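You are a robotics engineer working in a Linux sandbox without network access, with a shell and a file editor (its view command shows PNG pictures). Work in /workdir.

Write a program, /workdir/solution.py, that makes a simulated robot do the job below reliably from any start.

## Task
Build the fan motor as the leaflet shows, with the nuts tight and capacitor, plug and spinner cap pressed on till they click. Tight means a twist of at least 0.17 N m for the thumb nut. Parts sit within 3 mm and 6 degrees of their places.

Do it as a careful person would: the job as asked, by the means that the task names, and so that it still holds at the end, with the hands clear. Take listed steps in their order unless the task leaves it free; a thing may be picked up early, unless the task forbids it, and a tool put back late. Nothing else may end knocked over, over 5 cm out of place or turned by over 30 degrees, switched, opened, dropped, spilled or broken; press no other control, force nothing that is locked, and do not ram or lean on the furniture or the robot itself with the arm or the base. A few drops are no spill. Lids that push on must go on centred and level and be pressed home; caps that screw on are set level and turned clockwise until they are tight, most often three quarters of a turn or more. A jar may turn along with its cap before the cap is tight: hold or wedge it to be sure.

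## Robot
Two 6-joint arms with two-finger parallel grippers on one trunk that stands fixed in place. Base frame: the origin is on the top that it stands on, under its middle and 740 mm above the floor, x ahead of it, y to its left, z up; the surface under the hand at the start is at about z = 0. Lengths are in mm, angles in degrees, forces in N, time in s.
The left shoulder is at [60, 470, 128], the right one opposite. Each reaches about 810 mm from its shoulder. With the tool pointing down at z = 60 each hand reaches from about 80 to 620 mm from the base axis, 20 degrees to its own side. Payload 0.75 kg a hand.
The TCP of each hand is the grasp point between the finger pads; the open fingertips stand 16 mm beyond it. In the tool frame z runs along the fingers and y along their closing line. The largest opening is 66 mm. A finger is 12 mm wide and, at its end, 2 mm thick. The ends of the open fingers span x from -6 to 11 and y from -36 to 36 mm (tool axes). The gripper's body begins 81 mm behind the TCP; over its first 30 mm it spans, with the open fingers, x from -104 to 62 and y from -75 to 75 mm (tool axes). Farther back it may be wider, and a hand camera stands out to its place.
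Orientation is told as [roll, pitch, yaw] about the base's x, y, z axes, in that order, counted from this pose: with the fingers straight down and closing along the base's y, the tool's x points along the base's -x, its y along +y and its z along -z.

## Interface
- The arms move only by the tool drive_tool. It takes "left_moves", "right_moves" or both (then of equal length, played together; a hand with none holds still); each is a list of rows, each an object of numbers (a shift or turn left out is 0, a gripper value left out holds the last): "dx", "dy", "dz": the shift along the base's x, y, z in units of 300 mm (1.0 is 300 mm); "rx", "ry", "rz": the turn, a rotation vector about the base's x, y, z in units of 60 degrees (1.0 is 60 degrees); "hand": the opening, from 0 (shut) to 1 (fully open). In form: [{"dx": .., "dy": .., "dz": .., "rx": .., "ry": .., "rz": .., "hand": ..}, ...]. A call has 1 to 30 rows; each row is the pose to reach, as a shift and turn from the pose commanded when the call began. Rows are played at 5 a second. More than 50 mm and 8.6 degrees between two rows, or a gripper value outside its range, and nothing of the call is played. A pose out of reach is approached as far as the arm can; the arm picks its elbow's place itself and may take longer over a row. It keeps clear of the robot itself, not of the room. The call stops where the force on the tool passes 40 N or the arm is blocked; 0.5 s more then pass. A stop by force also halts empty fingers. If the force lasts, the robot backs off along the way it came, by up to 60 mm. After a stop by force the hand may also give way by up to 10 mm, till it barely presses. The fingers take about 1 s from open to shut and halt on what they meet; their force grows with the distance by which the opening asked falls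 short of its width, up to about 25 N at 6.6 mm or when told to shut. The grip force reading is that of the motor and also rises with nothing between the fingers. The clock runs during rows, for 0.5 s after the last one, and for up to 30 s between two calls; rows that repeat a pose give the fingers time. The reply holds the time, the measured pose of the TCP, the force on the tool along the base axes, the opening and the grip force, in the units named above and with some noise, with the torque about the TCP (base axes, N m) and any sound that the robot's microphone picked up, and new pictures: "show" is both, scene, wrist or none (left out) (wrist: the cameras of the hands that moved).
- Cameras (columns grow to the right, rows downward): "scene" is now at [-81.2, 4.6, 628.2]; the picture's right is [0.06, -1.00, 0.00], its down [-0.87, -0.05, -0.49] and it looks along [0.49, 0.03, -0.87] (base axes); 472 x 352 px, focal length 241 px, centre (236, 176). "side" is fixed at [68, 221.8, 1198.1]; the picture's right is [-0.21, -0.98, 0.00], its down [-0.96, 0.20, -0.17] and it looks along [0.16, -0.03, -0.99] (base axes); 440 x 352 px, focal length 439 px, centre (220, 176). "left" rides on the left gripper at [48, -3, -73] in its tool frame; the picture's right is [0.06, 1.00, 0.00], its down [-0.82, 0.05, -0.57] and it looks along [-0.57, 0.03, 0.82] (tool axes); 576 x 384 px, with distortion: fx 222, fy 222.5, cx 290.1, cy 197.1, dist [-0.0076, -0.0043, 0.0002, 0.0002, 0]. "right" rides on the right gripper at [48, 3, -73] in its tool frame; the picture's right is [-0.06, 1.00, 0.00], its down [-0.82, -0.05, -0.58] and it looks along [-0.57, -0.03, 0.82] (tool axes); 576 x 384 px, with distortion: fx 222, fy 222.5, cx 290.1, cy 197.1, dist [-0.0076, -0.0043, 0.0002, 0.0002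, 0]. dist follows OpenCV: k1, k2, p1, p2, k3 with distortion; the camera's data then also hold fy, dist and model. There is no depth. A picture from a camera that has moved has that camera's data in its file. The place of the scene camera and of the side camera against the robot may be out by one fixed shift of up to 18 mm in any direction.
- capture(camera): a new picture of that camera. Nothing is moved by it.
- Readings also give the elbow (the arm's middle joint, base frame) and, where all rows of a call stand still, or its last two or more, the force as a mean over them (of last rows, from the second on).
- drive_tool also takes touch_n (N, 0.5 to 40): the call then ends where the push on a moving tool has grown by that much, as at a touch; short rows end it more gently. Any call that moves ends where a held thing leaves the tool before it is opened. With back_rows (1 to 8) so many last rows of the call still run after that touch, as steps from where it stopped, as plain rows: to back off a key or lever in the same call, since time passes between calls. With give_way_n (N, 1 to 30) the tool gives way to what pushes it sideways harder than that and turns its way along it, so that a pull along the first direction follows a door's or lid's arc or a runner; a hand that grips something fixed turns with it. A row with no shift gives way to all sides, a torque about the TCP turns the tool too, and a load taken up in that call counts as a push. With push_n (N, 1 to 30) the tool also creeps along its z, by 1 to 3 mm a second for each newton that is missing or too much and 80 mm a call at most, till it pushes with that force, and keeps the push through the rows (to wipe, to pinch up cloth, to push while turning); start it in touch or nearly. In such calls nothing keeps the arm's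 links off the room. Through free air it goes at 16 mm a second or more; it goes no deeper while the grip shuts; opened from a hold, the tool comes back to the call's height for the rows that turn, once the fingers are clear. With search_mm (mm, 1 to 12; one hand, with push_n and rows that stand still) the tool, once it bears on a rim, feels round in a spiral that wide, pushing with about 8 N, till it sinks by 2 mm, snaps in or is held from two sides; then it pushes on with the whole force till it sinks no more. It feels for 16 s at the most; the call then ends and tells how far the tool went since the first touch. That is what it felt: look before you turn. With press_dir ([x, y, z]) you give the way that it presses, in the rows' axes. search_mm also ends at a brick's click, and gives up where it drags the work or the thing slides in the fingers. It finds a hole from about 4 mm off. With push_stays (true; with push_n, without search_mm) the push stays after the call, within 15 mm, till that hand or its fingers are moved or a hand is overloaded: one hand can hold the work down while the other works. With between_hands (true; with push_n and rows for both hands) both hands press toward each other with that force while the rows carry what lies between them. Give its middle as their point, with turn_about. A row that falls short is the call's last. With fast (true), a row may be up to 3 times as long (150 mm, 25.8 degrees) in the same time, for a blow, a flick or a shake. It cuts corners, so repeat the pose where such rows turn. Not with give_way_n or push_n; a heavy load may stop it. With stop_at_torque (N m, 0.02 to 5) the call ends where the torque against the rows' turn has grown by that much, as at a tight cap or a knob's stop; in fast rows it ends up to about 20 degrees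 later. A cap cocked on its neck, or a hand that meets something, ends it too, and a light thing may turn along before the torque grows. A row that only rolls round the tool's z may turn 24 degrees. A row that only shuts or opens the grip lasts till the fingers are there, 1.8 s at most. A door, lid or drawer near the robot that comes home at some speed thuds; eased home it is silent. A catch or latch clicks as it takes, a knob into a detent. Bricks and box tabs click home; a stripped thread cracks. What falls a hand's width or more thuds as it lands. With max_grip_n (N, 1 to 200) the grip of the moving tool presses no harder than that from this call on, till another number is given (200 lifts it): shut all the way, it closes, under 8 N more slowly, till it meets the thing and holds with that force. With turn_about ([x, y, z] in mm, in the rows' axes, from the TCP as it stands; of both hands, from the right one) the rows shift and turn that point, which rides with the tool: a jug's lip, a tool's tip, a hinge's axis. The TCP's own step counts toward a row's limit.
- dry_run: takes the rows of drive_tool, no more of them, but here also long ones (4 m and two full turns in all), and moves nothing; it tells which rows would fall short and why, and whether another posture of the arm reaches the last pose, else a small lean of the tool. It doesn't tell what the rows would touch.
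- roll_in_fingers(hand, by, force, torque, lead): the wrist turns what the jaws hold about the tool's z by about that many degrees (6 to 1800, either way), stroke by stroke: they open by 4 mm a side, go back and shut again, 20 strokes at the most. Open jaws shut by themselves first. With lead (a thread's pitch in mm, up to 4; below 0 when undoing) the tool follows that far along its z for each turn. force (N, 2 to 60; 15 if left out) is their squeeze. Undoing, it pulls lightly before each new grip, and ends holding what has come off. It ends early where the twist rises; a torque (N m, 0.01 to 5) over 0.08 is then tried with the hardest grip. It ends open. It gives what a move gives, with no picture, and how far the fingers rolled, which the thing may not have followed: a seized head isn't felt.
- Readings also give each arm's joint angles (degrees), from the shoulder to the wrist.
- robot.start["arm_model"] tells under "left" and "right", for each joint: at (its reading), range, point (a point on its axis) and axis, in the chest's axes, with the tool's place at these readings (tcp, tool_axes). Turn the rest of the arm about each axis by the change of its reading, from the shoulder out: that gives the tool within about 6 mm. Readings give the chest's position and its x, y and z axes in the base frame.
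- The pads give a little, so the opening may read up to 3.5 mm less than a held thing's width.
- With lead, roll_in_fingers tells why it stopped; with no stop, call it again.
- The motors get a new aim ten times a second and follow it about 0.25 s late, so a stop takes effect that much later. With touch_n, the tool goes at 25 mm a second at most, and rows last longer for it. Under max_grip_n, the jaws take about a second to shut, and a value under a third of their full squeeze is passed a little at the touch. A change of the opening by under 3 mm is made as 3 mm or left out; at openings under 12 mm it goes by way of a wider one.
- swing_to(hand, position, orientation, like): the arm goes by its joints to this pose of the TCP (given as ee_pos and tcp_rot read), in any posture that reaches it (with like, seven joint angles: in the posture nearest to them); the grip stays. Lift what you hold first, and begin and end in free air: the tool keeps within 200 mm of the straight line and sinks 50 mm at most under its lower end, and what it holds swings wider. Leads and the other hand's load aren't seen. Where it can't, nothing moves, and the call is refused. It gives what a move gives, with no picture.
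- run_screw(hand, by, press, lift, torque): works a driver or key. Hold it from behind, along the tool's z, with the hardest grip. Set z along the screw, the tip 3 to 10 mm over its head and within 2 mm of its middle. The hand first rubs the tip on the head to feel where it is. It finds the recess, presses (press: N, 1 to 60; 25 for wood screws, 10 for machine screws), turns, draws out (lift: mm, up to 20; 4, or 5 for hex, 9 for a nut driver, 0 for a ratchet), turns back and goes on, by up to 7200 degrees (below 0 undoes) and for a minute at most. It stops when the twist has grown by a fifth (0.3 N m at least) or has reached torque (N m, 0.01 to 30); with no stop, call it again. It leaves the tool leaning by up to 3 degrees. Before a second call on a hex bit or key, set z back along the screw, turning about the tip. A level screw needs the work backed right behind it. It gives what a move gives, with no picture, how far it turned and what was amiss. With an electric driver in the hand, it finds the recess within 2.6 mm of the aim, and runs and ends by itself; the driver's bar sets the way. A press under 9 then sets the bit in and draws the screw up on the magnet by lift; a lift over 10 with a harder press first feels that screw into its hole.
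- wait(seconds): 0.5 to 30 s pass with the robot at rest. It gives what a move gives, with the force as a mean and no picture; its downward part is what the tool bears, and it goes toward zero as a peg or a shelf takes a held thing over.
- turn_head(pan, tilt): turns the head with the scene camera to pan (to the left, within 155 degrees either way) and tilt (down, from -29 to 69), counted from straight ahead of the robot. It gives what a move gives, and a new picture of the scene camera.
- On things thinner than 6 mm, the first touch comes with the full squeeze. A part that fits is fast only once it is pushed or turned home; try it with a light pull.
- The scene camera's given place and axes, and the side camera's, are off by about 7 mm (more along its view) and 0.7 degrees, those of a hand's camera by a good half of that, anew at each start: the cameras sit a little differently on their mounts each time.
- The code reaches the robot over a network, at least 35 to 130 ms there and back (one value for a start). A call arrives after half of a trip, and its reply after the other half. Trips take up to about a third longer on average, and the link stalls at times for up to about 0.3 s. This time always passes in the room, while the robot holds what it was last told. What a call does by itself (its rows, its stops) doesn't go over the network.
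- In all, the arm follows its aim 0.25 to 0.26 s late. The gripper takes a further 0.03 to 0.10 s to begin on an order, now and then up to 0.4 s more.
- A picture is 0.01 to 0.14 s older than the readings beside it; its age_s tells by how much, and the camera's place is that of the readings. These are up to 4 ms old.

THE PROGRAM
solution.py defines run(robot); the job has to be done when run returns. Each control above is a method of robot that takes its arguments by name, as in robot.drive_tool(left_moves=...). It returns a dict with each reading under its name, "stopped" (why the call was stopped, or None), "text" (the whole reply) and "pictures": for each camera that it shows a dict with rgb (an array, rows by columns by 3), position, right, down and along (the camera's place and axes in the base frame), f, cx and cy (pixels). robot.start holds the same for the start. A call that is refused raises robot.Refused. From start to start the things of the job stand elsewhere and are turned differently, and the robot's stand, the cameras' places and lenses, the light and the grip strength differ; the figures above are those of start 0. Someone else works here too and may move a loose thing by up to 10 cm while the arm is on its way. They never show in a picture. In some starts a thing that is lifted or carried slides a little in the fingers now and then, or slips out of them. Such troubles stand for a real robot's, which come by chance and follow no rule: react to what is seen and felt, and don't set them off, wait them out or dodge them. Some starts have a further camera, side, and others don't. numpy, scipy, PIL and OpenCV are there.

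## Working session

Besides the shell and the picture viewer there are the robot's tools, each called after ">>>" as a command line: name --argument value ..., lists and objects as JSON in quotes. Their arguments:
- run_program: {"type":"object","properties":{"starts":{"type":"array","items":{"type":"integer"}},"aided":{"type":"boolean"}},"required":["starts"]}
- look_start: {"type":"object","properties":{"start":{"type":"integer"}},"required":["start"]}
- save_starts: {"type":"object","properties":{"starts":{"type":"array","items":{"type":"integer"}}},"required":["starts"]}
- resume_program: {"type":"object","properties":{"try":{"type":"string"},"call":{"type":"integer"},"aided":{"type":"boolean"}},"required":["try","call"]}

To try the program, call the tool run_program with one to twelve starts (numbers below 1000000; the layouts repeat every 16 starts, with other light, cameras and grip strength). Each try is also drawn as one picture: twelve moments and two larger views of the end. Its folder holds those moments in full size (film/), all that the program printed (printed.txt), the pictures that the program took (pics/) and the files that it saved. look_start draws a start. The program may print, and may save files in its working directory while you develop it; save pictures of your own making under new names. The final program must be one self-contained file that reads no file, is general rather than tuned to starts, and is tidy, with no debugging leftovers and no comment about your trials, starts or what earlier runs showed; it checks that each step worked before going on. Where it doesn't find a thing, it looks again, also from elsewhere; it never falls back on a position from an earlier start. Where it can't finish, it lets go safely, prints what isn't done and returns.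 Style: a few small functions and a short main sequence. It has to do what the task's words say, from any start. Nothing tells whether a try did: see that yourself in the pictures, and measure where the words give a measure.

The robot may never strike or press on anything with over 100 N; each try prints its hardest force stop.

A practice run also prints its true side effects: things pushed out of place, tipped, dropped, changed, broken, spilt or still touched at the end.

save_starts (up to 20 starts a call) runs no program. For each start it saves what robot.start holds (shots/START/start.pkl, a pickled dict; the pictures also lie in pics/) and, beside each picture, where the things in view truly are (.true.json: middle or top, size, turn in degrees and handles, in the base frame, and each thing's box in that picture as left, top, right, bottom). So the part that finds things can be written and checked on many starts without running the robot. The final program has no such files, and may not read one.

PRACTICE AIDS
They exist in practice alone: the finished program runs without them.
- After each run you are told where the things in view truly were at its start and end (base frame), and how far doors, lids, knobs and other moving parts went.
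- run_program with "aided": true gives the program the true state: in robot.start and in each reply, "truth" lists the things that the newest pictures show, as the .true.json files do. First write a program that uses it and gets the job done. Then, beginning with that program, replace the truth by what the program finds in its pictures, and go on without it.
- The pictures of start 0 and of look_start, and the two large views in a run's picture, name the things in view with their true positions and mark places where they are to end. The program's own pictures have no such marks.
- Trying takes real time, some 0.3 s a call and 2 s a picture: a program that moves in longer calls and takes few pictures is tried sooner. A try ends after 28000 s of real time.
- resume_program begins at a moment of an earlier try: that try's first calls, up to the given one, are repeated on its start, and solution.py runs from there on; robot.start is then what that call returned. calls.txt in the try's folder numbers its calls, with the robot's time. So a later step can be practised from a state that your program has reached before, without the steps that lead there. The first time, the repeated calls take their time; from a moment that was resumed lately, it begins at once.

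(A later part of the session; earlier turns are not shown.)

```bash
cd /workdir; cat src/a_geom.py src/c_models.py src/d_arm.py
```

```text
"""Builds the fan motor of the leaflet.

Parts are found by fitting solid models to the pictures of the hand cameras. The motor's base, which is
fixed, is the reference that corrects what the arms read. Poses are 4 x 4 matrices, lengths in mm.
"""
import collections
import itertools

import cv2
import numpy as np
from scipy.spatial import ConvexHull
from scipy.spatial.transform import Rotation


class Unfinished(Exception):
    """The job can't go on; the message says why."""


class Mishap(Exception):
    """A step went wrong in a way that allows another try. If a part went missing, the spot is where it last was."""

    def __init__(self, message, spot=None):
        super().__init__(message)
        self.spot = spot


# ---------------------------------------------------------------- poses

X, Y, Z = np.eye(3)


def turn(axis, degrees):
    """The pose that turns about an axis through the origin."""
    return pose(cv2.Rodrigues(np.radians(degrees) * np.asarray(axis, float))[0])


def shift(x=0.0, y=0.0, z=0.0):
    return pose(position=(x, y, z))


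def pose(rotation=np.eye(3), position=(0, 0, 0)):
    """One pose, or a stack of them."""
    result = np.zeros(np.broadcast_shapes(np.shape(rotation)[:-2], np.shape(position)[:-1]) + (4, 4))
    result[..., :3, :3], result[..., :3, 3], result[..., 3, 3] = rotation, position, 1
    return result


def inverse(p):
    return pose(p[:3, :3].T, -p[:3, :3].T @ p[:3, 3])


def apply(p, points):
    """Points moved by a pose, or by each pose of a stack."""
    moved = np.asarray(points) @ np.swapaxes(p[..., :3, :3], -1, -2)
    return moved + (p[..., None, :3, 3] if moved.ndim == p.ndim > 2 else p[..., :3, 3])


def unit(v):
    return v / (np.linalg.norm(v, axis=-1, keepdims=True) + 1e-12)


def nudged(p, step):
    """The pose shifted by step[:3] and turned about its own origin by step[3:] (radians), in the outer axes."""
    return pose(cv2.Rodrigues(np.array(step[3:], float))[0] @ p[:3, :3], p[:3, 3] + step[:3])


def difference(a, b):
    """The step that nudges pose b to pose a."""
    return np.r_[a[:3, 3] - b[:3, 3], Rotation.from_matrix(a[:3, :3] @ b[:3, :3].T).as_rotvec()]


def twist(points, axes, at):
    """How a pose at a place moves for a turn about each of these axes."""
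    return np.r_[np.cross(axes, at - points).T, axes.T]


def angle_between(a, b):
    return np.degrees(np.arccos(np.clip(unit(a) @ unit(b), -1, 1)))


def stiffness(mm, degrees, axes=np.eye(4), lever=(0, 0, 0)):
    """The information matrix of a pose that is known to so many mm and degrees, along each of these axes or all.
    The lever leads from the pose's origin to the point that this is said of."""
    both = np.kron(np.eye(2), axes[:3, :3])
    both[3:, :3] = np.cross(lever, axes[:3, :3].T).T
    return both * np.r_[np.ones(3) * mm, np.radians(np.ones(3) * degrees)] ** -2.0 @ both.T


def aimed(eye, target):
    """A pose at the eye with its z toward the target."""
    along = unit(target - eye)
    right = unit(np.cross(along, np.eye(3)[np.abs(along).argmin()]))
    return pose(np.c_[right, np.cross(along, right), along], eye)


def spread_directions(count):
    z = (np.arange(count) + 0.5) * 2 / count - 1
    angle = np.arange(count) * np.pi * (3 - np.sqrt(5))
    return np.c_[np.c_[np.cos(angle), np.sin(angle)] * np.sqrt(1 - z * z)[:, None], z]


def onto(a, b):
    """The shortest turn that brings one direction onto another."""
    axis = np.cross(a, b)
    return turn(unit(axis) if np.linalg.norm(axis) > 1e-6 else aimed(0 * a, a)[:3, 0], angle_between(a, b))


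# ---------------------------------------------------------------- the things, upright and with their foot at the origin

QUARTERS = [turn(Z, angle) for angle in (0, 90, 180, 270)]
STUD = 41.72


def polygon(apothem, sides, count, phase=0.0):
    """A regular polygon as so many points, evenly spread in angle."""
    a = 2 * np.pi * np.arange(count) / count
    off_middle = (a - np.radians(phase) + np.pi / sides) % (2 * np.pi / sides) - np.pi / sides
    return np.c_[np.cos(a), np.sin(a)] * (apothem / np.cos(off_middle))[:, None]


def frame(x, y, rim, z0, z1, paint):
    """A rectangular wall around a hollow of these half widths."""
    return wall(rectangle(-x, x, -y, y), rectangle(-x - rim, x + rim, -y - rim, y + rim), z0, z1, paint)


def base_model():
    outer, inner = polygon(50.9, 12, 48, 15), polygon(39.9, 8, 48)
    loops = ((0 * outer, 17.6), (outer, 17.6), (outer, 40.1), (inner, 40.1), (inner, 24.1), (0 * inner, 24.1))
    stud = tube(0, 8.5, 10, 40.3, 'grey', 16) + tube(0, 2.9, 40.3, 108, 'steel', 12)
    bolt = prism(polygon(4.2, 6, 6, 30), 10, 13, 'steel')
    return (box(-75, 75, -80, 80, 0, 10, 'plate') + loft([np.c_[o, np.full(48, z)] for o, z in loops], 'grey')
            + tube(16, 18, 24.1, 26.1, 'grey') + placed(placed(stud, shift(STUD, STUD)), *QUARTERS)
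            + placed(frame(12.3, 6.3, 2.8, 24.1, 33.1, 'white'), shift(y=85)) + box(-18, 18, 50, 98, 19, 24.1, 'grey')
            + placed(frame(19.5, 8.6, 2.1, 24.1, 32.6, 'black'), shift(y=-85)) + box(-21.8, 21.8, -98, -50, 19, 24.1, 'grey')
            + placed(bolt, *[shift(x, y) for x in (-66.2, 66.2) for y in (-71.1, 71.1)]))


def board_model():
    pockets = placed(frame(15, 7.5, 3.7, 12, 19.6, 'wood'), *[shift(91, 106.3 - 55.5 * n) for n in range(4)])
    return (box(-117, 117, -135.2, 135.2, 0, 12, 'wood') + placed(tube(5.6, 15.8, 12, 21.5, 'wood'), shift(21.3, -105.6))
            + pockets + placed(frame(20, 8.7, 3.7, 12, 19.6, 'wood'), shift(90, -112.8)))


def yoke_model():
    eighth = [(47, 0), (47, 7.4), (40, 4.4), (40, 10.5), (40, 16.57), (36.1, 20.47), (32.19, 24.38)]
    quarter = np.array(eighth + [(28.28, 28.28)] + [(y, x) for x, y in eighth[:0:-1]])
    inner = np.concatenate([quarter @ q[:2, :2].T for q in QUARTERS])
    lug = placed(tube(3.35, 8.2, 0, 26, 'iron', 20), shift(STUD, STUD))
    return wall(inner, polygon(52, 1000, len(inner)), 0, 26, 'iron') + placed(lug, *QUARTERS)


def pole_model(paint):
    """The dovetail points along x."""
    a = np.radians(np.linspace(-33.2, 33.2, 7))
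    back, face = (np.c_[np.cos(a) * r - 32.6, np.sin(a) * r] for r in (25.9, 22.5))
    outer, inner = ([(x, 0), (x, top), (-x, top), (-x, 0)] for x, top in ((6.6, 51), (5.4, 49.8)))
    return (placed(strip(outer, inner, -13.8, 13.8, paint), turn(X, 90)) + box(-5.4, 5.4, -12, 12, 2.2, 47.8, 'copper')
            + prism(np.array([(6.6, -4.1), (13.9, -6.7), (13.9, 6.7), (6.6, 4.1)]), 11.4, 37.5, 'iron')
            + strip(back, face, 11.4, 37.5, 'iron'))


def rotor_model():
    body = [(4.9, 13.2), (20.8, 13.2), (20.8, 16), (20.8, 41.8), (20.8, 43.2), (20.4, 44.2), (19.6, 44.8), (18.6, 45), (4.9, 45)]
    shaft = [(4.9, 92.6), (4, 92.6), (4, 141), (3.7, 141.6), (3, 142), (0, 142)]
    return lathe([(0, 0), (4.9, 0), *body, *shaft], ['steel'] * 4 + ['iron'] + ['grey'] * 5 + ['steel'] * 6)


def bearing_model():
    profile = [(5.1, 0), (8.1, 0), (12.55, 0), (15, 0), (15, 9), (12.55, 9), (8.1, 9), (5.5, 9), (5.1, 0)]
    return lathe(profile, ['steel', 'black', 'steel', 'steel'] * 2, 32)


def shield_model():
    hub = lathe([(7.8, 30.9), (15.4, 30.9), (15.4, 22.3), (19.9, 22.3), (19.9, 39), (7.8, 39), (7.8, 30.9)], 'grey', 32)
    arm = box(19.4, 51.7, -4.7, 4.7, 25.6, 30.7, 'grey') + placed(tube(3.35, 7.8, 0, 31.1, 'grey', 20), shift(59))
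    return hub + tube(47.9, 52.2, 25.3, 30.6, 'grey', 48) + placed(placed(arm, turn(Z, 45)), *QUARTERS)


def nut_model():
    return lathe([(3.2, 0), (6, 0), (6, 4.5), (11.5, 4.5), (11.5, 14.6), (3.2, 14.6), (3.2, 0)], 'brass')


def plug_model():
    wire = [apply(shift(7.4 * np.cos(a), 0, 28 + 6.9 * np.sin(a)) @ turn(Y, -np.degrees(a)) @ turn(X, 90), ring(1, 0, 8))
            for a in np.linspace(0, np.pi, 7)]
    return box(-12, 12, -5.8, 5.8, 0, 28, 'white') + loft(wire, 'blue')


def capacitor_model():
    label = box(-15.5, 15.5, 7.8, 7.9, 20.5, 26.5, 'steel')
    return box(-19, 19, -7.8, 7.8, 0, 30, 'black') + placed(label, QUARTERS[0], QUARTERS[2])


def impeller_model():
    half = np.array([(18.7, 10.4, 8), (41.3, 30, 9), (65.5, 43, 9), (79.7, 39, 6.5), (97.3, 15.3, 2.3)])
    edge = np.r_[half * [1, -1, -1], half[::-1]] + 13 * Z
    spine = edge * [0.99, 0, 0] + 13 * Z
    blade = loft([spine - Z, edge - Z, edge + Z, spine + Z], 'blue')
    return tube(4.1, 20.3, 0, 25.5, 'blue', 32) + placed(blade, *[turn(Z, a) for a in (0, 120, 240)])


def cap_model():
    return lathe([(0, 12), (4, 12), (4, 0), (13, 0), (13, 12), (11.7, 18), (6.2, 23), (0, 23)], 'white')


def finger_corners(gap):
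    """The corners of the convex pieces that make up both fingers, in the tool's axes."""
    sections = ((16, -1.6, 8.1, 0, 1.8), (-30, -18.2, 21, 4.6, 18.4), (-55, -27, 28, 7, 27),
                (-48, -20, 24, 6, 42), (-70, -28, 31, 7, 42))
    loops = [np.c_[rectangle(*section[1:]) + (0, gap / 2), np.full(4, section[0])] for section in sections]
    return [np.concatenate(piece) * [1, side, 1] for piece in (loops[:3], loops[3:]) for side in (1, -1)]


FINGER = Solid([skin for corners in finger_corners(0)[::2] for skin in loft(corners.reshape(-1, 4, 3)[::-1], 'black')], 50)


class Kind(Solid):
    """A kind of thing. It looks the same after so many turns about its axis, and some kinds upside down as well.
    It can rest with each of the given directions pointing down. A mass is given, in kg, where it matters."""

    def __init__(self, name, skins, turns=1, flips=False, rests=(-Z,), spacing=1.5, mass=0.0):
        super().__init__(skins, spacing)
        self.name, self.round, self.mass = name, turns == ROUND, mass
        over = shift(*self.middle * Z) @ turn(X, 180) @ shift(*-self.middle * Z)
        self.alike = np.array([turn(Z, 360 * n / turns) @ p for p in (np.eye(4), over)[:1 + flips] for n in range(turns)])
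        self.downs, self.rests = np.array(rests), [onto(down, -Z) for down in rests]
        self.hull = np.r_[self.corners[ConvexHull(self.corners).vertices], self.points[evenly(np.ones(len(self.points)), 40)]]


ROUND = 24
BASE = Kind('base', base_model(), spacing=3)
BOARD = Kind('board', board_model(), spacing=3)
BEARING = Kind('bearing', bearing_model(), ROUND, True, (-Z, X))
YOKE = Kind('stator yoke', yoke_model(), 4, True, spacing=2, mass=0.55)
RED_POLE = Kind('red pole', pole_model('red'), rests=(-Z, Z, X, -X, Y, -Y))
YELLOW_POLE = Kind('yellow pole', pole_model('yellow'), rests=(-Z, Z, X, -X, Y, -Y))
ROTOR = Kind('rotor', rotor_model(), ROUND, rests=(-Z, X), spacing=2, mass=0.45)
SPACER = Kind('spacer', tube(5.2, 9, 0, 14, 'brass'), ROUND, True, (-Z, X))
SHIELD = Kind('end shield', shield_model(), 4, rests=(-Z, Z), spacing=2)
NUT = Kind('thumb nut', nut_model(), ROUND, rests=(-Z, Z, X))
PLUG = Kind('plug', plug_model(), 2, rests=(-Z, X, Y))
CAPACITOR = Kind('capacitor', capacitor_model(), 2, rests=(-Z, Z, X, Y))
COLLAR = Kind('drive collar', tube(4.3, 11, 0, 10, 'black'), ROUND, True, (-Z, X))
IMPELLER = Kind('impeller', impeller_model(), 3, True, spacing=3)
CAP = Kind('spinner cap', cap_model(), ROUND, rests=(-Z, Z, X))


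# ---------------------------------------------------------------- arms

UPPER_ARM, FOREARM, WRIST_TO_TCP = np.array([59.55, 0, 300]), 300.0, 199.7
JOINT_RANGES = np.array([(-170, 170), (-100, 67), (16, 174), (-150, 150), (10, 123), (-172, 172)])
# Degrees that each joint sags for a mm of lever of the elbow, the wrist, the tool and a load of 1 kg, and degrees
# that it trails unloaded.
SAG = np.array([(0, 0, 0, 0), (7, 14, 11, 20), (0, 11, 3, 11), (0, 0, 21, 50), (0, 0, 21, 50), (0, 0, 0, 0)]) / 1e4
FRICTION = np.array([0.18, 0.42, 0.25, 0.18, 0.2, 0.25])
SHOULDER = np.eye(6)[1]
FINGERS_DOWN = pose(np.diag([-1.0, 1, -1]))


def read_pose(reply, side):
    angles = Rotation.from_euler('xyz', reply[side + '_tcp_rot'], degrees=True)
    return pose(angles.as_matrix(), reply[side + '_ee_pos']) @ FINGERS_DOWN


def camera_pose(picture):
    u, _, v = np.linalg.svd(np.transpose([picture['right'], picture['down'], picture['along']]))
    return pose(u @ v, picture['position'])


class Arm:
    """One arm. Its joints sag under their commands and trail them as they move, so the commands lead by as much."""

    def __init__(self, robot, side):
        self.robot, self.side, self.sign = robot, side, 1 if side == 'left' else -1
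        self.shoulder = np.add(robot.start['arm_model'][side]['point'][1], robot.start['chest position']).round()
        self.offsets, self.white, self.clicked = np.zeros(6), None, False
        self.load, self.held_gap, self.fetched_from, self.shunned = None, 0, None, []
        self.note(robot.start)
        self.lead = self.lead_for(self.joints, 0)
        self.mount = inverse(self.tool) @ camera_pose(robot.start['pictures'][side])

    def note(self, reply):
        self.reply = reply
        self.joints = self.solve(read_pose(reply, self.side))[0] + self.offsets
        self.gap = reply[self.side + '_finger_gap']
        self.push = reply[self.side + '_ft_force'][2]
        self.clicked |= any(sound in reply.get('heard', '') for sound in ('click', 'snap'))

    @property
    def tool(self):
        return self.chain(self.joints)[0]

    def chain(self, joints):
        """The tool's pose at these joint angles, and a point and a direction of each joint's axis."""
        axes = (-self.sign * Z, Y, Y, -self.sign * X, Y, -self.sign * X)
        links = (0 * X, UPPER_ARM, FOREARM * X, 0 * X, 0 * X, WRIST_TO_TCP * X)
        frame, points, directions = shift(*self.shoulder), [], []
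        for angle, axis, link in zip(joints - np.array([0, 0, 90, 0, 0, 0]), axes, links):
            points.append(frame[:3, 3])
            directions.append(frame[:3, :3] @ axis)
            frame = frame @ turn(axis, angle) @ shift(*link)
        return frame @ turn(Y, 90), np.array(points), np.array(directions)

    def solve(self, tools):
        """The joint angles for one tool pose or a stack of them, and how many degrees of range each has to spare."""
        x, y, z = np.moveaxis(tools[..., :3, 3] - WRIST_TO_TCP * tools[..., :3, 2] - self.shoulder, -1, 0)
        upper, kink = np.linalg.norm(UPPER_ARM), np.arctan2(UPPER_ARM[0], UPPER_ARM[2])
        bend = np.arccos(np.clip((x * x + y * y + z * z - upper ** 2 - FOREARM ** 2) / (2 * upper * FOREARM), -1, 1))
        lean = np.arctan2(np.hypot(x, y), z) - np.arctan2(FOREARM * np.sin(bend), upper + FOREARM * np.cos(bend))
        heading = np.arctan2(y, x)
        forearm = Rotation.from_euler('yz', np.stack([lean + bend - np.pi / 2, heading], -1).reshape(-1, 2))
        m = np.swapaxes(forearm.as_matrix(), 1, 2).reshape(tools[..., :3, :3].shape) @ tools[..., :3, :3]
        joints = np.degrees(np.stack([
            -self.sign * heading, lean - kink, bend + kink, -self.sign * np.arctan2(m[..., 1, 2], -m[..., 2, 2]),
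            np.arccos(m[..., 0, 2].clip(-1, 1)), -self.sign * np.arctan2(m[..., 0, 1], -m[..., 0, 0])], -1))
        return joints, np.minimum(joints - JOINT_RANGES[:, 0], JOINT_RANGES[:, 1] - joints).min(axis=-1)

    def line(self, goal, joints):
        """Joint angles along the straight line to a tool pose, from where these joint angles put the tool."""
        start = self.chain(joints)[0]
        step = difference(goal, start)
        count = int(max(np.linalg.norm(step[:3]) / 20, np.degrees(np.linalg.norm(step[3:])) / 8)) + 1
        path = self.solve(np.array([nudged(start, step * n / count) for n in range(1, count + 1)]))[0]
        return list(np.unwrap(np.r_[[joints], path], period=360, axis=0)[1:])

    def lead_for(self, joints, ways):
        """How far the command lies from these joint angles while each joint moves up (1) or down (-1) or rests (0)."""
        tool, pivots, axes = self.chain(joints)
        load, mass = (apply(tool, self.load.middle), self.load.kind.mass) if self.load else (tool[:3, 3], 0)
        levers = np.cross(axes[:, None], np.array([pivots[2], pivots[3], tool[:3, 3], load]) - pivots[:, None]) @ -Z
        sag = (SAG * levers) @ [1, 1, 1, mass]
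        return ways * (FRICTION + 0.45 * np.abs(sag)) - sag

    def within_friction(self, factor):
        return self.lead.clip(self.lead_for(self.joints, -factor), self.lead_for(self.joints, factor))

    def commands(self, path, speed):
        """Joint commands that take the joints along a path at up to so many mm a second, and the way that each
        joint moves last. The first command only takes up the friction."""
        result, ways = [], np.zeros(6)
        for last, joints in zip([self.joints, *path], path):
            turned = np.where(np.abs(joints - last) > 0.05, np.sign(joints - last), ways)
            if not result or np.any(turned != ways):
                result.append(last + self.lead_for(last, 0.7 * turned))
            ways, gone = turned, difference(self.chain(joints)[0], self.chain(last)[0])
            count = int(max(np.linalg.norm(gone[:3]) / (speed / 5), np.degrees(np.linalg.norm(gone[3:])) / 7.5)) + 1
            result += list(np.linspace(result[-1], joints + self.lead_for(joints, ways), count + 1)[1:])
        return result, ways

    def send(self, commands, opening=None, **options):
        """One call that plays joint commands, or none; tells whether it was stopped."""
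        poses = [self.chain(joints - self.offsets)[0] for joints in [self.joints + self.lead, *commands]]
        steps = [difference(goal, poses[0]) / np.repeat([300, np.pi / 3], 3) for goal in poses[1:]]
        rows = [dict(zip(('dx', 'dy', 'dz', 'rx', 'ry', 'rz'), step.tolist())) for step in steps] or [{}, {}]
        if opening is not None:
            rows = [dict(row, hand=min(opening / 66, 1)) for row in rows]
        command = commands[-1] if len(commands) else self.joints + self.lead
        self.note(self.robot.drive_tool(**{self.side + '_moves': rows}, **options))
        self.lead, stopped = command - self.joints, self.reply['stopped']
        if stopped or 'push_n' in options:
            self.lead = self.lead_for(self.joints, -0.7 * SHOULDER) * ('the measured one' not in (stopped or ''))
        if self.load and self.gap < self.held_gap - 3:
            load, self.load = self.load, None
            raise Mishap(f'the {load.kind.name} slipped out of the fingers', apply(self.tool, load.middle))
        return bool(stopped)

    def drive(self, path, speed=200, touching=False, show='none', **options):
        """Takes the joints along a path and tells whether they were stopped. A move through free air also shows how
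        far the commands truly lead."""
        (commands, ways), chunk = self.commands(path, speed), 22
        if 'touch_n' in options:
            self.send([commands.pop(0)])
        commands += commands[-1:] * (show != 'none')
        for first in range(0, len(commands), chunk):
            if self.send(commands[first:first + chunk], show=show if first + chunk >= len(commands) else 'none', **options):
                return True
        if not touching:
            self.lead += np.where(ways, 0.6 * (self.lead_for(self.joints, ways) - self.lead), 0)
            self.lead = self.within_friction(1.4)
        return False

    def move(self, goal, **options):
        """A straight line to a tool pose."""
        return self.drive(self.line(goal, self.joints), **options)

    def touch(self, goal, force=10, speed=25):
        """A straight line to a tool pose that ends where the hand bears on something; tells whether it does."""
        return self.move(goal, touching=True, touch_n=force, speed=speed)

    def feel(self, goal):
        """Like touch, but a touch only counts if it comes twice in one place, as friction feels much the same."""
        for _ in range(4):
            before = self.tool
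            if not self.touch(goal):
                return False
            if np.linalg.norm((self.tool - before)[:3, 3]) < 2.5:
                break
        return True

    def seek(self, way, width, force):
        """Feels for the opening near where the load bears on a rim, and pushes on into it."""
        self.send([], push_n=force, search_mm=width, press_dir=way.tolist())

    def grip(self, opening, **options):
        self.send([], opening, **options)

    def trim(self, goal, point, tolerance, tries=3):
        """Works off what friction leaves of the way to a tool pose, as seen at a point in the tool's axes. Small
        errors go by the shoulder and the wrist alone, whose moves scatter least."""
        used, scale = [1, 3, 4, 5], np.array([1, 1, 1, 50])
        for number in range(tries):
            tool, pivots, axes = self.chain(self.joints)
            here = apply(tool, point)
            slopes = twist(pivots, axes, here)[[0, 1, 2, 5]][:, used] * scale[:, None]
            step = np.linalg.solve(slopes, np.r_[apply(goal, point) - here, difference(goal, tool)[5]] * scale)
            sizes = np.abs(step) * np.linalg.norm(slopes, axis=0)
            needed = sizes > np.maximum(tolerance * (1 + number / 4), [1, 0, 0, 0])
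            log('    trim off', apply(goal, point) - here, 'tilt', difference(goal, tool)[3:] * 57.3, 'lead', self.lead - self.lead_for(self.joints, 0), 'push', self.push)
            if not needed.any():
                return
            if sizes[1:3].max() > 2.5:
                self.move(goal, speed=40)
            else:
                self.drive([self.joints + np.degrees(step * needed) @ np.eye(6)[used]])

    def dipped(self, joints, mm):
        """The joint angles at which a turn of the shoulder alone has lowered the tool by so many mm."""
        return joints + SHOULDER * np.degrees(mm / np.linalg.norm((self.chain(joints)[0][:3, 3] - self.shoulder)[:2]))
```

```bash
cd /workdir; cat src/h_plan.py src/i_bench.py src/j_handle.py
```

```text
# ---------------------------------------------------------------- grips, and room for the hand

TIP = 16
APPROACH = 36
SPARE_OPENING = 10
YAWS = np.array([turn(Z, yaw) for yaw in range(0, 360, 30)])
MAST = Solid(tube(0, 34, 0, 700, 'black'), 50), np.eye(4)

Grips = collections.namedtuple('Grips', 'holds widths leans costs')


def pinch(height, width, depths, heading=0, radius=0, cost=0.0, reach=135, middle=3.25):
    """Grips on a point of a thing, closing along its y turned by a heading. The fingertips go by each of the depths
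    beyond the point, and the hand leans by up to so many degrees from the thing's axis."""
    point = turn(Z, heading) @ shift(0, radius, height)
    return [(point @ turn(Y, lean) @ half @ FINGERS_DOWN @ shift(-middle, 0, depth - TIP), width, abs(lean), cost + 0.4 * n)
            for lean in np.arange(-reach, reach + 1, 7.5) for half in QUARTERS[::2] for n, depth in enumerate(depths)]


def grips(*pinches):
    return Grips(*map(np.array, zip(*itertools.chain(*pinches))))


POLE_GRIPS = grips(pinch(44.5, 13.2, (3,), 90), pinch(44.5, 27.6, (3, -1), cost=0.5))
GRIPS = {
    BEARING: grips(pinch(5.5, 30, (2.7, 1))),
    YOKE: grips(pinch(17, 27.2, (8,), -45, 53.6, reach=30)),
    RED_POLE: POLE_GRIPS,
    YELLOW_POLE: POLE_GRIPS,
    ROTOR: grips(pinch(128, 8, (8,), reach=30), pinch(62, 9.8, (5,), cost=1)),
    SPACER: grips(pinch(7, 18, (3, 1))),
    SHIELD: grips(pinch(32, 39.8, (6,), reach=15)),
    NUT: grips(pinch(9.5, 23, (3.5, 1), middle=1)),
    PLUG: grips(pinch(20, 24, (4, 1, -1.5), 90), pinch(20, 11.6, (4,), cost=0.3)),
    CAPACITOR: grips(pinch(21, 38, (5, 2, 0), 90), pinch(21, 15.6, (5,), cost=0.3)),
    COLLAR: grips(pinch(5.5, 22, (2.8, 1))),
    IMPELLER: grips(pinch(22, 40.6, (3.5,), -105, reach=15)),
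    CAP: grips(pinch(8, 26, (4, 1))),
}


def hand_shape():
    """Points on the hand, each with the way it goes as the hand opens, in groups. Each group comes with the margins
    in mm that it must keep, all but must, and had better keep."""
    def spaced(corners, step=8):
        lines = [np.linspace(a, b, int(np.linalg.norm(a - b, axis=-1).max() / step) + 2) for a, b in zip(corners, corners[1:])]
        return np.concatenate([line[:-1] for line in lines] + [corners[-1:]])
    loops = [loop for corners in finger_corners(0.01) for loop in spaced(corners.reshape(-1, 4, 3))]
    fingers = np.concatenate([spaced(np.r_[loop, loop[:1]], 8 if loop[0, 2] < -10 else 4)[:-1] for loop in loops])
    ways = np.sign(fingers) * Y / 2
    body = np.mgrid[-104:62:14j, -75:75:13j, -81:-80].reshape(3, -1).T
    body = body[(np.abs(body[:, 0]) < 45) | (np.abs(body[:, 1]) < 40)]
    edge = body[(body[:, 0] < -100) | (body[:, 0] > 60) | (np.abs(body[:, 1]) > 70)]
    body = np.concatenate([body, ring(15, -68, 8) + 48 * X, *[edge - back * Z for back in (15, 30, 45, 66)]]
                          + [ring(50, z, 10) for z in (-160, -200, -240)])
    low = fingers[:, 2] > -10
    return [((0, 1.5, 3, 6), fingers[low], ways[low]), ((1.5, 3, 6, 12), fingers[~low], ways[~low]), ((6, 9, 12, 24), body, 0 * body)]


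HAND = hand_shape()


def costs(arm, tools, openings, relief):
    """How awkward each of these tool poses is; infinite where it is out of reach or the hand has no room."""
    shape = tools.shape[:-2]
    tools, openings = tools.reshape(-1, 4, 4), np.broadcast_to(openings, shape).ravel()
    total = np.where((tools[:, 2, 2] < -0.55) & (np.abs(tools[:, 2, 1]) < 0.5), 1 + tools[:, 2, 2] + 2 * np.abs(tools[:, 2, 1]), np.inf)
    fine = np.flatnonzero(np.isfinite(total))
    if len(fine):
        joints, spare = arm.solve(tools[fine])
        spare = np.minimum(spare, arm.solve(tools[fine] @ shift(z=-APPROACH))[1])
        total[fine] += np.where(spare < 2, np.inf, (14 - spare).clip(0) / 10)
        total[fine] += np.abs(joints - arm.joints).max(axis=1) / 400 + np.abs(joints[:, 3]) / 200
    for shunned in arm.shunned:
        total += 3 * (np.linalg.norm((tools - shunned)[:, :3] * [80, 80, 80, 1], axis=(1, 2)) < 45)
    for margins, points, ways in HAND:
        fine = np.flatnonzero(np.isfinite(total))
        for chunk in np.array_split(fine, len(fine) // 400 + 1):
            spots = apply(tools[chunk], points + ways * openings[chunk, None, None])
            for margin, cost in zip(margins, (np.inf, 4, 0.6, 0.25)):
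                clash = np.any(relief.under(spots, margin) + margins[1] / 2 > spots[..., 2], axis=-1)
                total[chunk[clash]] += cost
    return total.reshape(shape)


def roomy(arm, tool, openings, relief):
    """The widest of these openings that isn't awkward at a tool pose."""
    openings = np.minimum(openings, 66)
    return openings[np.argmin(costs(arm, np.array([tool] * len(openings)), openings, relief) - openings / 60)]


def route(arm, goal, relief, floor):
    """Joint angles along a short way to a tool pose that keeps the hand and its load clear of things, and that
    crosses the table no lower than the floor."""
    points = np.concatenate([points + ways * arm.gap for _, points, ways in HAND]
                            + ([apply(arm.load.at, arm.load.kind.hull)] if arm.load else []))
    ends, best = (arm.tool, goal), (np.inf, None)
    for detour, height, pull in sorted((height + 2 * pull, height, pull) for height in range(0, 360, 30) for pull in (0, 30, 90)):
        vias = [shift(*pull * unit((arm.shoulder - end[:3, 3]) * [1, 1, 0]) + max(height - end[2, 3], 0) * Z) @ end for end in ends]
        joints, spare = arm.solve(np.array(vias))
        if detour / 100 > best[0] or (spare.min() < 0 < detour) or (0 < height <= min(end[2, 3] for end in ends)):
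            continue
        up = arm.line(vias[0], arm.joints)
        count = int(max(np.abs(joints[1] - up[-1]).max() / 5, np.linalg.norm(vias[0] - vias[1]) / 15)) + 2
        path = up + list(np.linspace(up[-1], joints[1], count)) + arm.line(goal, joints[1])
        spots = apply(np.array([arm.chain(angles)[0] for angles in path]), points)
        cost = detour / 100 + sum(weight * np.any(relief.under(spots, margin) + margin > spots[..., 2], axis=1).sum()
                                  for margin, weight in ((0, 30), (6, 3), (13.5, 0.5)))
        if np.linalg.norm((ends[0] - goal)[:2, 3]) > 40:
            cost += max(floor - spots[len(up):len(up) + count, :, 2].min(), 0) / 25
        best = min(best, (cost, path), key=lambda pair: pair[0])
    return best[1]


def resting(kind):
    """The poses in which a kind of thing can be set down with its middle over the origin; the upright ones first."""
    alike = kind.alike[::ROUND // 2] if kind.round else kind.alike
    turned = [rest @ same for rest in kind.rests for same in alike]
    poses = [shift(*-apply(at, kind.middle)[:2], -apply(at, kind.hull)[:, 2].min()) @ at for at in turned]
    return np.array(poses), np.arange(len(poses)) < len(alike)


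def free_spots(arms, relief, radius, near):
    """Poses on flat tops with room for a thing of this radius that these arms reach, and what each costs."""
    flat = (relief.heights < 12.5) & (cv2.dilate(relief.heights, None) == cv2.erode(relief.heights, None))
    grid = np.mgrid[110:440:6, -150:440:6, :1].reshape(3, -1).T * 1.0
    room = cv2.distanceTransform(np.uint8(flat), cv2.DIST_L2, 5)[relief.cells(grid)] * relief.CELL - radius
    cost = np.where(room > 3, (45 - room).clip(0) / 20, np.inf) + np.linalg.norm(grid - near, axis=1) / 300
    cost += sum(relief.under(grid, margin) > 95 for margin in (60, 110))
    for arm in arms:
        reach = np.linalg.norm((grid - arm.shoulder)[:, :2], axis=1)
        cost += ((reach - 520).clip(0) / 50) ** 2 + (260 - reach).clip(0) / 30
    chosen = []
    while len(chosen) < 10 and np.isfinite(cost.min()):
        spot = grid[cost.argmin()]
        chosen.append((shift(*spot[:2], relief.under(spot)), cost.min()))
        cost[np.linalg.norm(grid - spot, axis=1) < 35] = np.inf
    if not chosen:
        raise Unfinished('there is no free spot to put a part down')
    return map(np.array, zip(*chosen))


# ---------------------------------------------------------------- the bench and what lies on it

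def hand_pose(x, y, z, yaw=0, tilt=0):
    return shift(x, y, z) @ turn(Z, yaw) @ turn(Y, -tilt) @ FINGERS_DOWN


PARKED = {'left': hand_pose(250, 420, 260, -20), 'right': hand_pose(250, -400, 260, 20)}
OVERVIEW = {
    'left': ((310, 170, 220, 0, 5), (310, 30, 210, 0, 10), (160, 20, 210, 0, 0), (240, 90, 210, -90, 10),
             (290, 230, 210, -90, 20), (330, 190, 210, -180, 0), (280, 90, 210, 80, 0), (150, 170, 220, 0, -10),
             (260, 340, 220, 0, -5), (330, 500, 220, 0, 0)),
    'right': ((320, -260, 220, 0, 5), (150, -220, 220, 0, -10), (300, -200, 210, -80, 0), (300, -60, 210, 0, 10),
              (230, 20, 210, 45, 25), (270, 30, 210, 85, 25), (320, -50, 210, 130, 15)),
}
TABLE = (30, -480), (640, 720)
LOOKS = np.array([turn(Y, tilt) @ FINGERS_DOWN @ shift(-8, 0, -away) for away in (85, 130, 190) for tilt in (0, 20, -20)])

# The paints that give some kinds away, and the inner and outer radius of the ring that these paints fill.
LARGE_KINDS = (((IMPELLER,), ('blue',), 0, 84), ((YOKE,), ('iron', 'black', 'grey'), 39, 54),
               ((SHIELD,), ('grey', 'steel', 'white'), 45, 54), ((ROTOR,), ('steel', 'grey', 'iron'), 0, 21))
SMALL_KINDS = (((RED_POLE,), ('red', 'copper'), 0, 12), ((YELLOW_POLE, NUT, SPACER), ('brass', 'yellow'), 0, 9),
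               ((BEARING, PLUG, CAP, CAPACITOR, COLLAR), ('white', 'grey', 'steel', 'black', 'iron'), 0, 15))


class Bench:
    """The two arms, and what is known of the table: fixed things, built-in parts, loose parts and other clutter."""

    def __init__(self, robot, needed):
        self.left, self.right = self.arms = Arm(robot, 'left'), Arm(robot, 'right')
        self.needed, self.working = collections.Counter(needed), self.left
        self.fixed, self.built, self.loose, self.clutter, self.bumps = {}, [], [], 160, 0

    def things(self, but=None):
        return [*self.fixed.items(), *[(part.kind, part.at) for part in self.built + self.loose if part is not but]]

    def near(self, spot, but=None):
        """The known things close enough to a spot to hide it or show behind it."""
        return [(kind, at) for kind, at in self.things(but) if np.linalg.norm((at[:3, 3] - spot)[:2]) < kind.radius + 70]

    def relief(self, but=None):
        return Relief([MAST] + self.things(but), self.clutter)

    def ground(self):
        return Relief([*self.fixed.items(), *[(part.kind, part.at) for part in self.built]])

    def missing(self):
        return self.needed - collections.Counter(part.kind for part in self.loose + self.built + [arm.load for arm in self.arms] if part)

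    def go(self, arm, goal, **options):
        """Takes a hand to a pose over whatever is in the way, or may have been put there; the other hand makes room."""
        if arm is not self.working:
            self.go(self.working, PARKED[self.working.side])
            self.working = arm
        tallest = max(kind.corners[:, 2].max() for kind in [RED_POLE, *self.missing(), *[part.kind for part in self.loose]])
        if arm.drive(route(arm, goal, self.relief(), tallest + 25 + 50 * self.bumps), **options):
            self.bumps += 1
            arm.move(shift(z=30) @ arm.tool)
            raise Mishap('the hand met something on its way')

    def look(self, arm, goal, **options):
        self.go(arm, goal, show='wrist', **options)
        return seen_by(arm)

    def look_at(self, spot, views):
        """A close view of a spot, from another side than the views that there are."""
        relief, choices = self.relief(), []
        tools = shift(*spot[:2], 12) @ YAWS[:, None] @ LOOKS
        rays = apply(tools.reshape(-1, 4, 4), self.left.mount[:3, 3]) - (spot + 12 * Z)
        sight = spot + 12 * Z + rays[:, None] * np.linspace(0.15, 0.8, 14)[:, None]
        cost = np.linalg.norm(rays, axis=1) / 60 + 2 * np.any(relief.under(sight) > sight[..., 2].clip(70), axis=1)
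        cost += 3 * (relief.under(tools[..., :3, 3], 75) > tools[..., 2, 3] - 2 * TIP).ravel()
        for view in close_views(views, spot):
            cost += 3 * (1 - np.linalg.norm(unit(rays) - unit(view.at[:3, 3] - spot), axis=1) / 0.45).clip(0)
        for arm in self.arms:
            total = cost + costs(arm, tools @ shift(z=10), 66, relief).ravel() + 1.5 * (arm is not self.working)
            choices.append((total.min(), arm, tools.reshape(-1, 4, 4)[total.argmin()]))
        total, arm, tool = min(choices, key=lambda choice: choice[0])
        return [self.look(arm, tool, opening=66)] if np.isfinite(total) else []

    def look_closer(self, spots, views):
        """More views, till each spot shows in two close ones."""
        views, waiting = list(views), [spot for spot in spots for _ in range(2)]
        while waiting:
            arm = self.working
            spot = waiting.pop(np.argmin([np.linalg.norm(spot - arm.tool[:3, 3]) + 900 * (arm.sign * spot[1] < -40) for spot in waiting]))
            if len(close_views(views, spot)) < 2:
                views += self.look_at(spot, views)
        return views

    def survey(self):
        """Looks the whole table over and finds all parts."""
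        views = []
        for arm in self.arms[::-1]:
            views += [self.look(arm, hand_pose(*place), opening=66) for place in OVERVIEW[arm.side]]
            arm.white = np.median([view.table for view in views if view.arm is arm], axis=0)
        for view in views:
            view.table = view.table_colour(view.arm.white)
        if not self.fixed:
            self.fixed = Calibration(self.arms, views).places
        self.loose = []
        hints = Hints(views, self.things(), *TABLE)
        self.take_stock(hints, views, LARGE_KINDS)
        self.clutter = hints.heights()
        spots = list(itertools.islice(hints.spots(set(COLOURS) - {'table', 'wood', 'plate'}, 0, 12), 26))
        views = self.look_closer(spots, views)
        hints = Hints(views, self.things(), *TABLE)
        self.take_stock(hints, views, LARGE_KINDS + SMALL_KINDS)
        self.clutter = hints.heights()

    def search(self, spot):
        """Looks around a spot for the parts that have gone missing."""
        views = self.look_at(spot, [])
        low, high = np.maximum(spot[:2] - 150, TABLE[0]), np.minimum(spot[:2] + 150, TABLE[1])
        for around in ([], [spot + 85 * quarter[:3, 0] for quarter in QUARTERS]):
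            for place in around:
                views += self.look_at(place, views)
            hints = Hints(views, self.things(), low, high)
            views = self.look_closer(itertools.islice(hints.spots(self.missing_paints(), 0, 12), 2), views)
            self.take_stock(Hints(views, self.things(), low, high), views, LARGE_KINDS + SMALL_KINDS)
            if not self.missing():
                return

    def missing_paints(self):
        return {paint for kinds, paints, _, _ in LARGE_KINDS + SMALL_KINDS if set(kinds) & set(self.missing()) for paint in paints}

    def take_stock(self, hints, views, groups):
        """Adds the missing parts of these groups that the views show."""
        ground = self.ground()
        for part in self.loose:
            hints.forget(part.kind, part.at)
        for kinds, *marks in groups:
            wanted, found = collections.Counter({kind: self.missing()[kind] for kind in kinds}), []
            for spot in itertools.islice(hints.spots(*marks), wanted.total() + 6):
                if not wanted - collections.Counter(part.kind for part in found if part.quality > 0.75):
                    break
                part = recognise(kinds, views, spot, ground, self.near(spot))
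                log('  spot', spot[:2], part.kind.name, 'q %.2f ev %.0f' % (part.quality, part.evidence), part.middle, 'tilt %.0f' % angle_between(part.at[:3, 2], Z))
                if part.quality > 0.42:
                    found.append(part)
                    hints.forget(part.kind, part.at) if part.quality > 0.7 else None
            for part in sorted(found, key=lambda part: -part.evidence):
                if self.missing()[part.kind] and all(np.linalg.norm(part.middle - other.middle) > 13 for other in self.loose):
                    self.loose.append(part)
                    hints.forget(part.kind, part.at)


def seen_by(arm):
    pictures = arm.reply['pictures'] or arm.robot.capture(camera=arm.side)['pictures']
    return View(arm, pictures[arm.side])


def close_views(views, spot):
    near = [view for view in views if np.linalg.norm(view.at[:3, 3] - spot) < 235 and view.shows(spot + 15 * DIRECTIONS[70::5]).all()]
    return best_views(near, spot, 15, 2) if near else []


# ---------------------------------------------------------------- picking up and putting down

PADS = np.array([3.25, 0, 12.0])


def pick_costs(arm, kind, at, relief):
    """What it costs to take a part with each of its grips, and the pose, among those that look alike, to take it at."""
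    grips = GRIPS[kind]
    table = costs(arm, (at @ kind.alike)[:, None] @ grips.holds, grips.widths + SPARE_OPENING, relief)
    return table.min(axis=0) + grips.costs, at @ kind.alike[table.argmin(axis=0)]


def put_costs(bench, arm, kind, holds, widths, relief, near):
    """What it costs to set a part down for the left hand from each of these holds, and the best pose for each.
    It is laid down only where it can't be stood up, and so that it can be stood up next."""
    rests, upright = resting(kind)
    spots, extra = free_spots({arm, bench.left}, relief, np.linalg.norm(apply(rests[0], kind.hull)[:, :2], axis=1).max(), near)
    places = (spots[:, None] @ YAWS).reshape(-1, 1, 4, 4) @ rests
    onward = np.zeros(places.shape[:2]) + extra.repeat(len(YAWS))[:, None]
    grips = GRIPS[kind]
    halfway = np.abs(grips.leans - 45) < 8
    for number in np.flatnonzero(~upright):
        tools = places[:, number, None] @ grips.holds[halfway]
        table = [costs(other, tools, grips.widths[halfway] + SPARE_OPENING, relief) for other in bench.arms]
        lying = relief.settle(kind, places[:, number])[:, 2, 3] - places[:, number, 2, 3] < 0.5
        onward[:, number] += np.where(lying, 5 + np.min(table, axis=(0, 2), initial=np.inf), np.inf)
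    places, onward = places[np.isfinite(onward)], onward[np.isfinite(onward)]
    table = costs(arm, places[:, None] @ holds, widths + SPARE_OPENING, relief) + onward[:, None]
    return table.min(axis=0), places[table.argmin(axis=0)]


def refit(bench, part, view):
    """Updates a loose part from a close view; a part that doesn't show there is lost."""
    mm, degrees = (1, 3) if part.leans else (0.5, 0.5)
    rested = bench.ground().settle(part.kind, part.at, 2 * part.leans)
    expected = rested if abs((rested - part.at)[2, 3]) < 3.5 else part.at
    prior = stiffness((3, 3, mm), (degrees, degrees, 6), lever=part.middle - part.at[:3, 3])
    seen = track(part.kind, view, expected, prior, bench.near(part.middle, part))
    log('   refit', part.kind.name, 'q %.2f' % seen.quality, np.array(DBG[-2:])[:, 2].astype(float), difference(seen.at, part.at) * DEG)
    dump(view, [(part.kind, seen.at)], 'refit')
    if seen.quality < 0.42:
        bench.loose.remove(part)
        raise Mishap(f'the {part.kind.name} is no longer where it was', part.middle)
    part.at = seen.at


def check_hold(arm, view):
    """Measures how the part lies in the fingers, where it may have swung or slid. The rotor, which is seen along
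    its shaft, shows little of its depth."""
    load = arm.load
    expected = view.tool @ load.at
    prior = stiffness((1.5, 0.4, 0.1 if load.kind is ROTOR else 1), (3, 5, 1.5), view.tool, apply(view.tool, PADS) - expected[:3, 3])
    starts = [view.tool @ shift(*PADS + slide * Z) @ turn(Y, swing) @ shift(*-PADS) @ load.at
              for slide, swing in ((0, 0), (0, -8), (0, 8), (3.5, 0), (7, 0))]
    fits = [fit(load.kind, [view], at, prior, view.hand[:2], masked=False) for at in starts]
    fitted = fits[np.argmax([fitted.share + 0.04 * (fitted is fits[0]) for fitted in fits])]
    log('   hold', load.kind.name, 'gap %.1f len %.0f' % (arm.gap, fitted.length), np.array([f.share for f in fits]), difference(inverse(view.tool) @ fitted.at, load.at) * DEG, off_truth(apply(fitted.at, load.kind.middle)))
    dump(view, [(load.kind, fitted.at)], 'hold')
    load.at = inverse(view.tool) @ fitted.at


def pick(bench, arm, part, hold, width):
    """Takes a loose part, with the tool at a pose given in the part's axes, and lifts it."""
    opening = roomy(arm, part.at @ hold, width + np.array([SPARE_OPENING, 15, 22]), bench.relief(but=part))
    for _ in range(3):
        before = part.middle
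        refit(bench, part, bench.look(arm, part.at @ hold @ shift(z=-APPROACH), opening=opening))
        if np.linalg.norm(part.middle - before) < 4:
            break
    goal = part.at @ hold
    if not arm.feel(goal):
        arm.trim(goal, PADS, 0.9)
    log('   at grip', difference(inverse(goal) @ arm.tool, np.eye(4)) * DEG, 'push', arm.push)
    if np.linalg.norm((arm.tool - goal)[:3, 3]) < 4:
        arm.grip(0)
    log('   gripped gap %.1f (width %.1f) force %.1f' % (arm.gap, width, arm.reply[arm.side + '_finger_force']))
    if not -5 < arm.gap - width < 2:
        arm.shunned.append(goal)
        let_go(arm, opening)
        bench.loose.remove(part)
        raise Mishap(f'the fingers missed the {part.kind.name}', part.middle)
    bench.loose.remove(part)
    at = inverse(arm.tool) @ part.at
    arm.load, arm.held_gap, arm.fetched_from = Part(part.kind, shift(y=-apply(at @ hold, PADS)[1]) @ at), arm.gap, part.at
    arm.move(shift(z=35) @ arm.tool, speed=60, show='wrist')
    check_hold(arm, seen_by(arm))


def let_go(arm, opening):
    """Opens the hand and draws it back; gives the view from there."""
    arm.load = None
    arm.grip(opening)
    arm.move(arm.tool @ shift(z=-APPROACH), speed=70, show='wrist')
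    return seen_by(arm)


def put_down(bench, arm):
    """Sets the part in a hand down on a free spot that the left hand reaches, or else where it came from."""
    load, width, relief = arm.load, arm.gap + 2, bench.relief()
    cost, places = put_costs(bench, arm, load.kind, inverse(load.at)[None], width, relief, arm.tool[:3, 3] * [1, 1, 0])
    place = places[0] if np.isfinite(cost[0]) else arm.fetched_from
    log('  put', load.kind.name, 'cost', cost, 'at', place[:3, 3], 'axis', place[:3, 2])
    check_hold(arm, bench.look(arm, shift(z=18) @ place @ inverse(load.at)))
    goal = place @ inverse(load.at)
    arm.move(shift(z=5) @ goal, speed=50)
    arm.touch(shift(z=-8) @ goal, 6, 12)
    log('   down', difference(arm.tool @ load.at, place) * DEG, 'push', arm.push)
    part = Part(load.kind, shift(*(arm.tool @ load.at - place)[:2, 3]) @ place)
    bench.loose.append(part)
    refit(bench, part, let_go(arm, roomy(arm, goal, width + np.array([SPARE_OPENING, 15, 22]), relief)))


def fetch(bench, kind, place, lean):
    """Gets a part into the left hand, held so that it can go to its place with the hand leaning no more than so
    many degrees. A part that is out of reach or lies on its side is first set down nearer or upright."""
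    grips, left = GRIPS[kind], bench.left
    fitting = costs(left, (place @ kind.alike)[:, None] @ grips.holds, grips.widths + 7, bench.relief()).min(axis=0)
    fitting = np.where(grips.leans <= lean, fitting + grips.leans / 12, np.inf)
    log(' fitting', fitting.min(), grips.leans[fitting.argmin()], grips.widths[fitting.argmin()], grips.costs[fitting.argmin()])
    if not np.isfinite(fitting.min()):
        raise Unfinished(f'the hand has no room to fit the {kind.name}')
    for _ in range(4):
        plans = []
        for part in [part for part in bench.loose if part.kind is kind]:
            relief = bench.relief(but=part)
            picking, poses = pick_costs(left, kind, part.at, relief)
            total = picking + fitting - fitting.min()
            plans.append((total.min(), True, left, part, poses[total.argmin()], total.argmin()))
            for arm in bench.arms if total.min() > 3 else ():
                picking, poses = pick_costs(arm, kind, part.at, relief)
                some = np.argsort(picking)[:min(40, np.isfinite(picking).sum())]
                if len(some):
                    near = part.middle * [1, 1, 0]
                    total = 3 + picking[some] + put_costs(bench, arm, kind, grips.holds[some], grips.widths[some], relief, near)[0]
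                    plans.append((total.min(), False, arm, part, poses[some[total.argmin()]], some[total.argmin()]))
        if not plans:
            raise Mishap(f'no {kind.name} is known')
        cost, direct, arm, part, at, grip = min(plans, key=lambda plan: plan[0])
        log(' plan', kind.name, part.middle, 'direct' if direct else 'move', arm.side, 'cost %.1f lean %.0f width %.0f tool tilt %.0f' % (cost, grips.leans[grip], grips.widths[grip], angle_between((at @ grips.holds[grip])[:3, 2], -Z)), np.array([p[0] for p in plans]))
        if not np.isfinite(cost):
            raise Unfinished(f'the hand has no room to take the {kind.name}')
        part.at = at
        pick(bench, arm, part, grips.holds[grip], grips.widths[grip])
        if direct:
            return
        put_down(bench, arm)
    raise Mishap(f'the {kind.name} could not be brought within reach')
```

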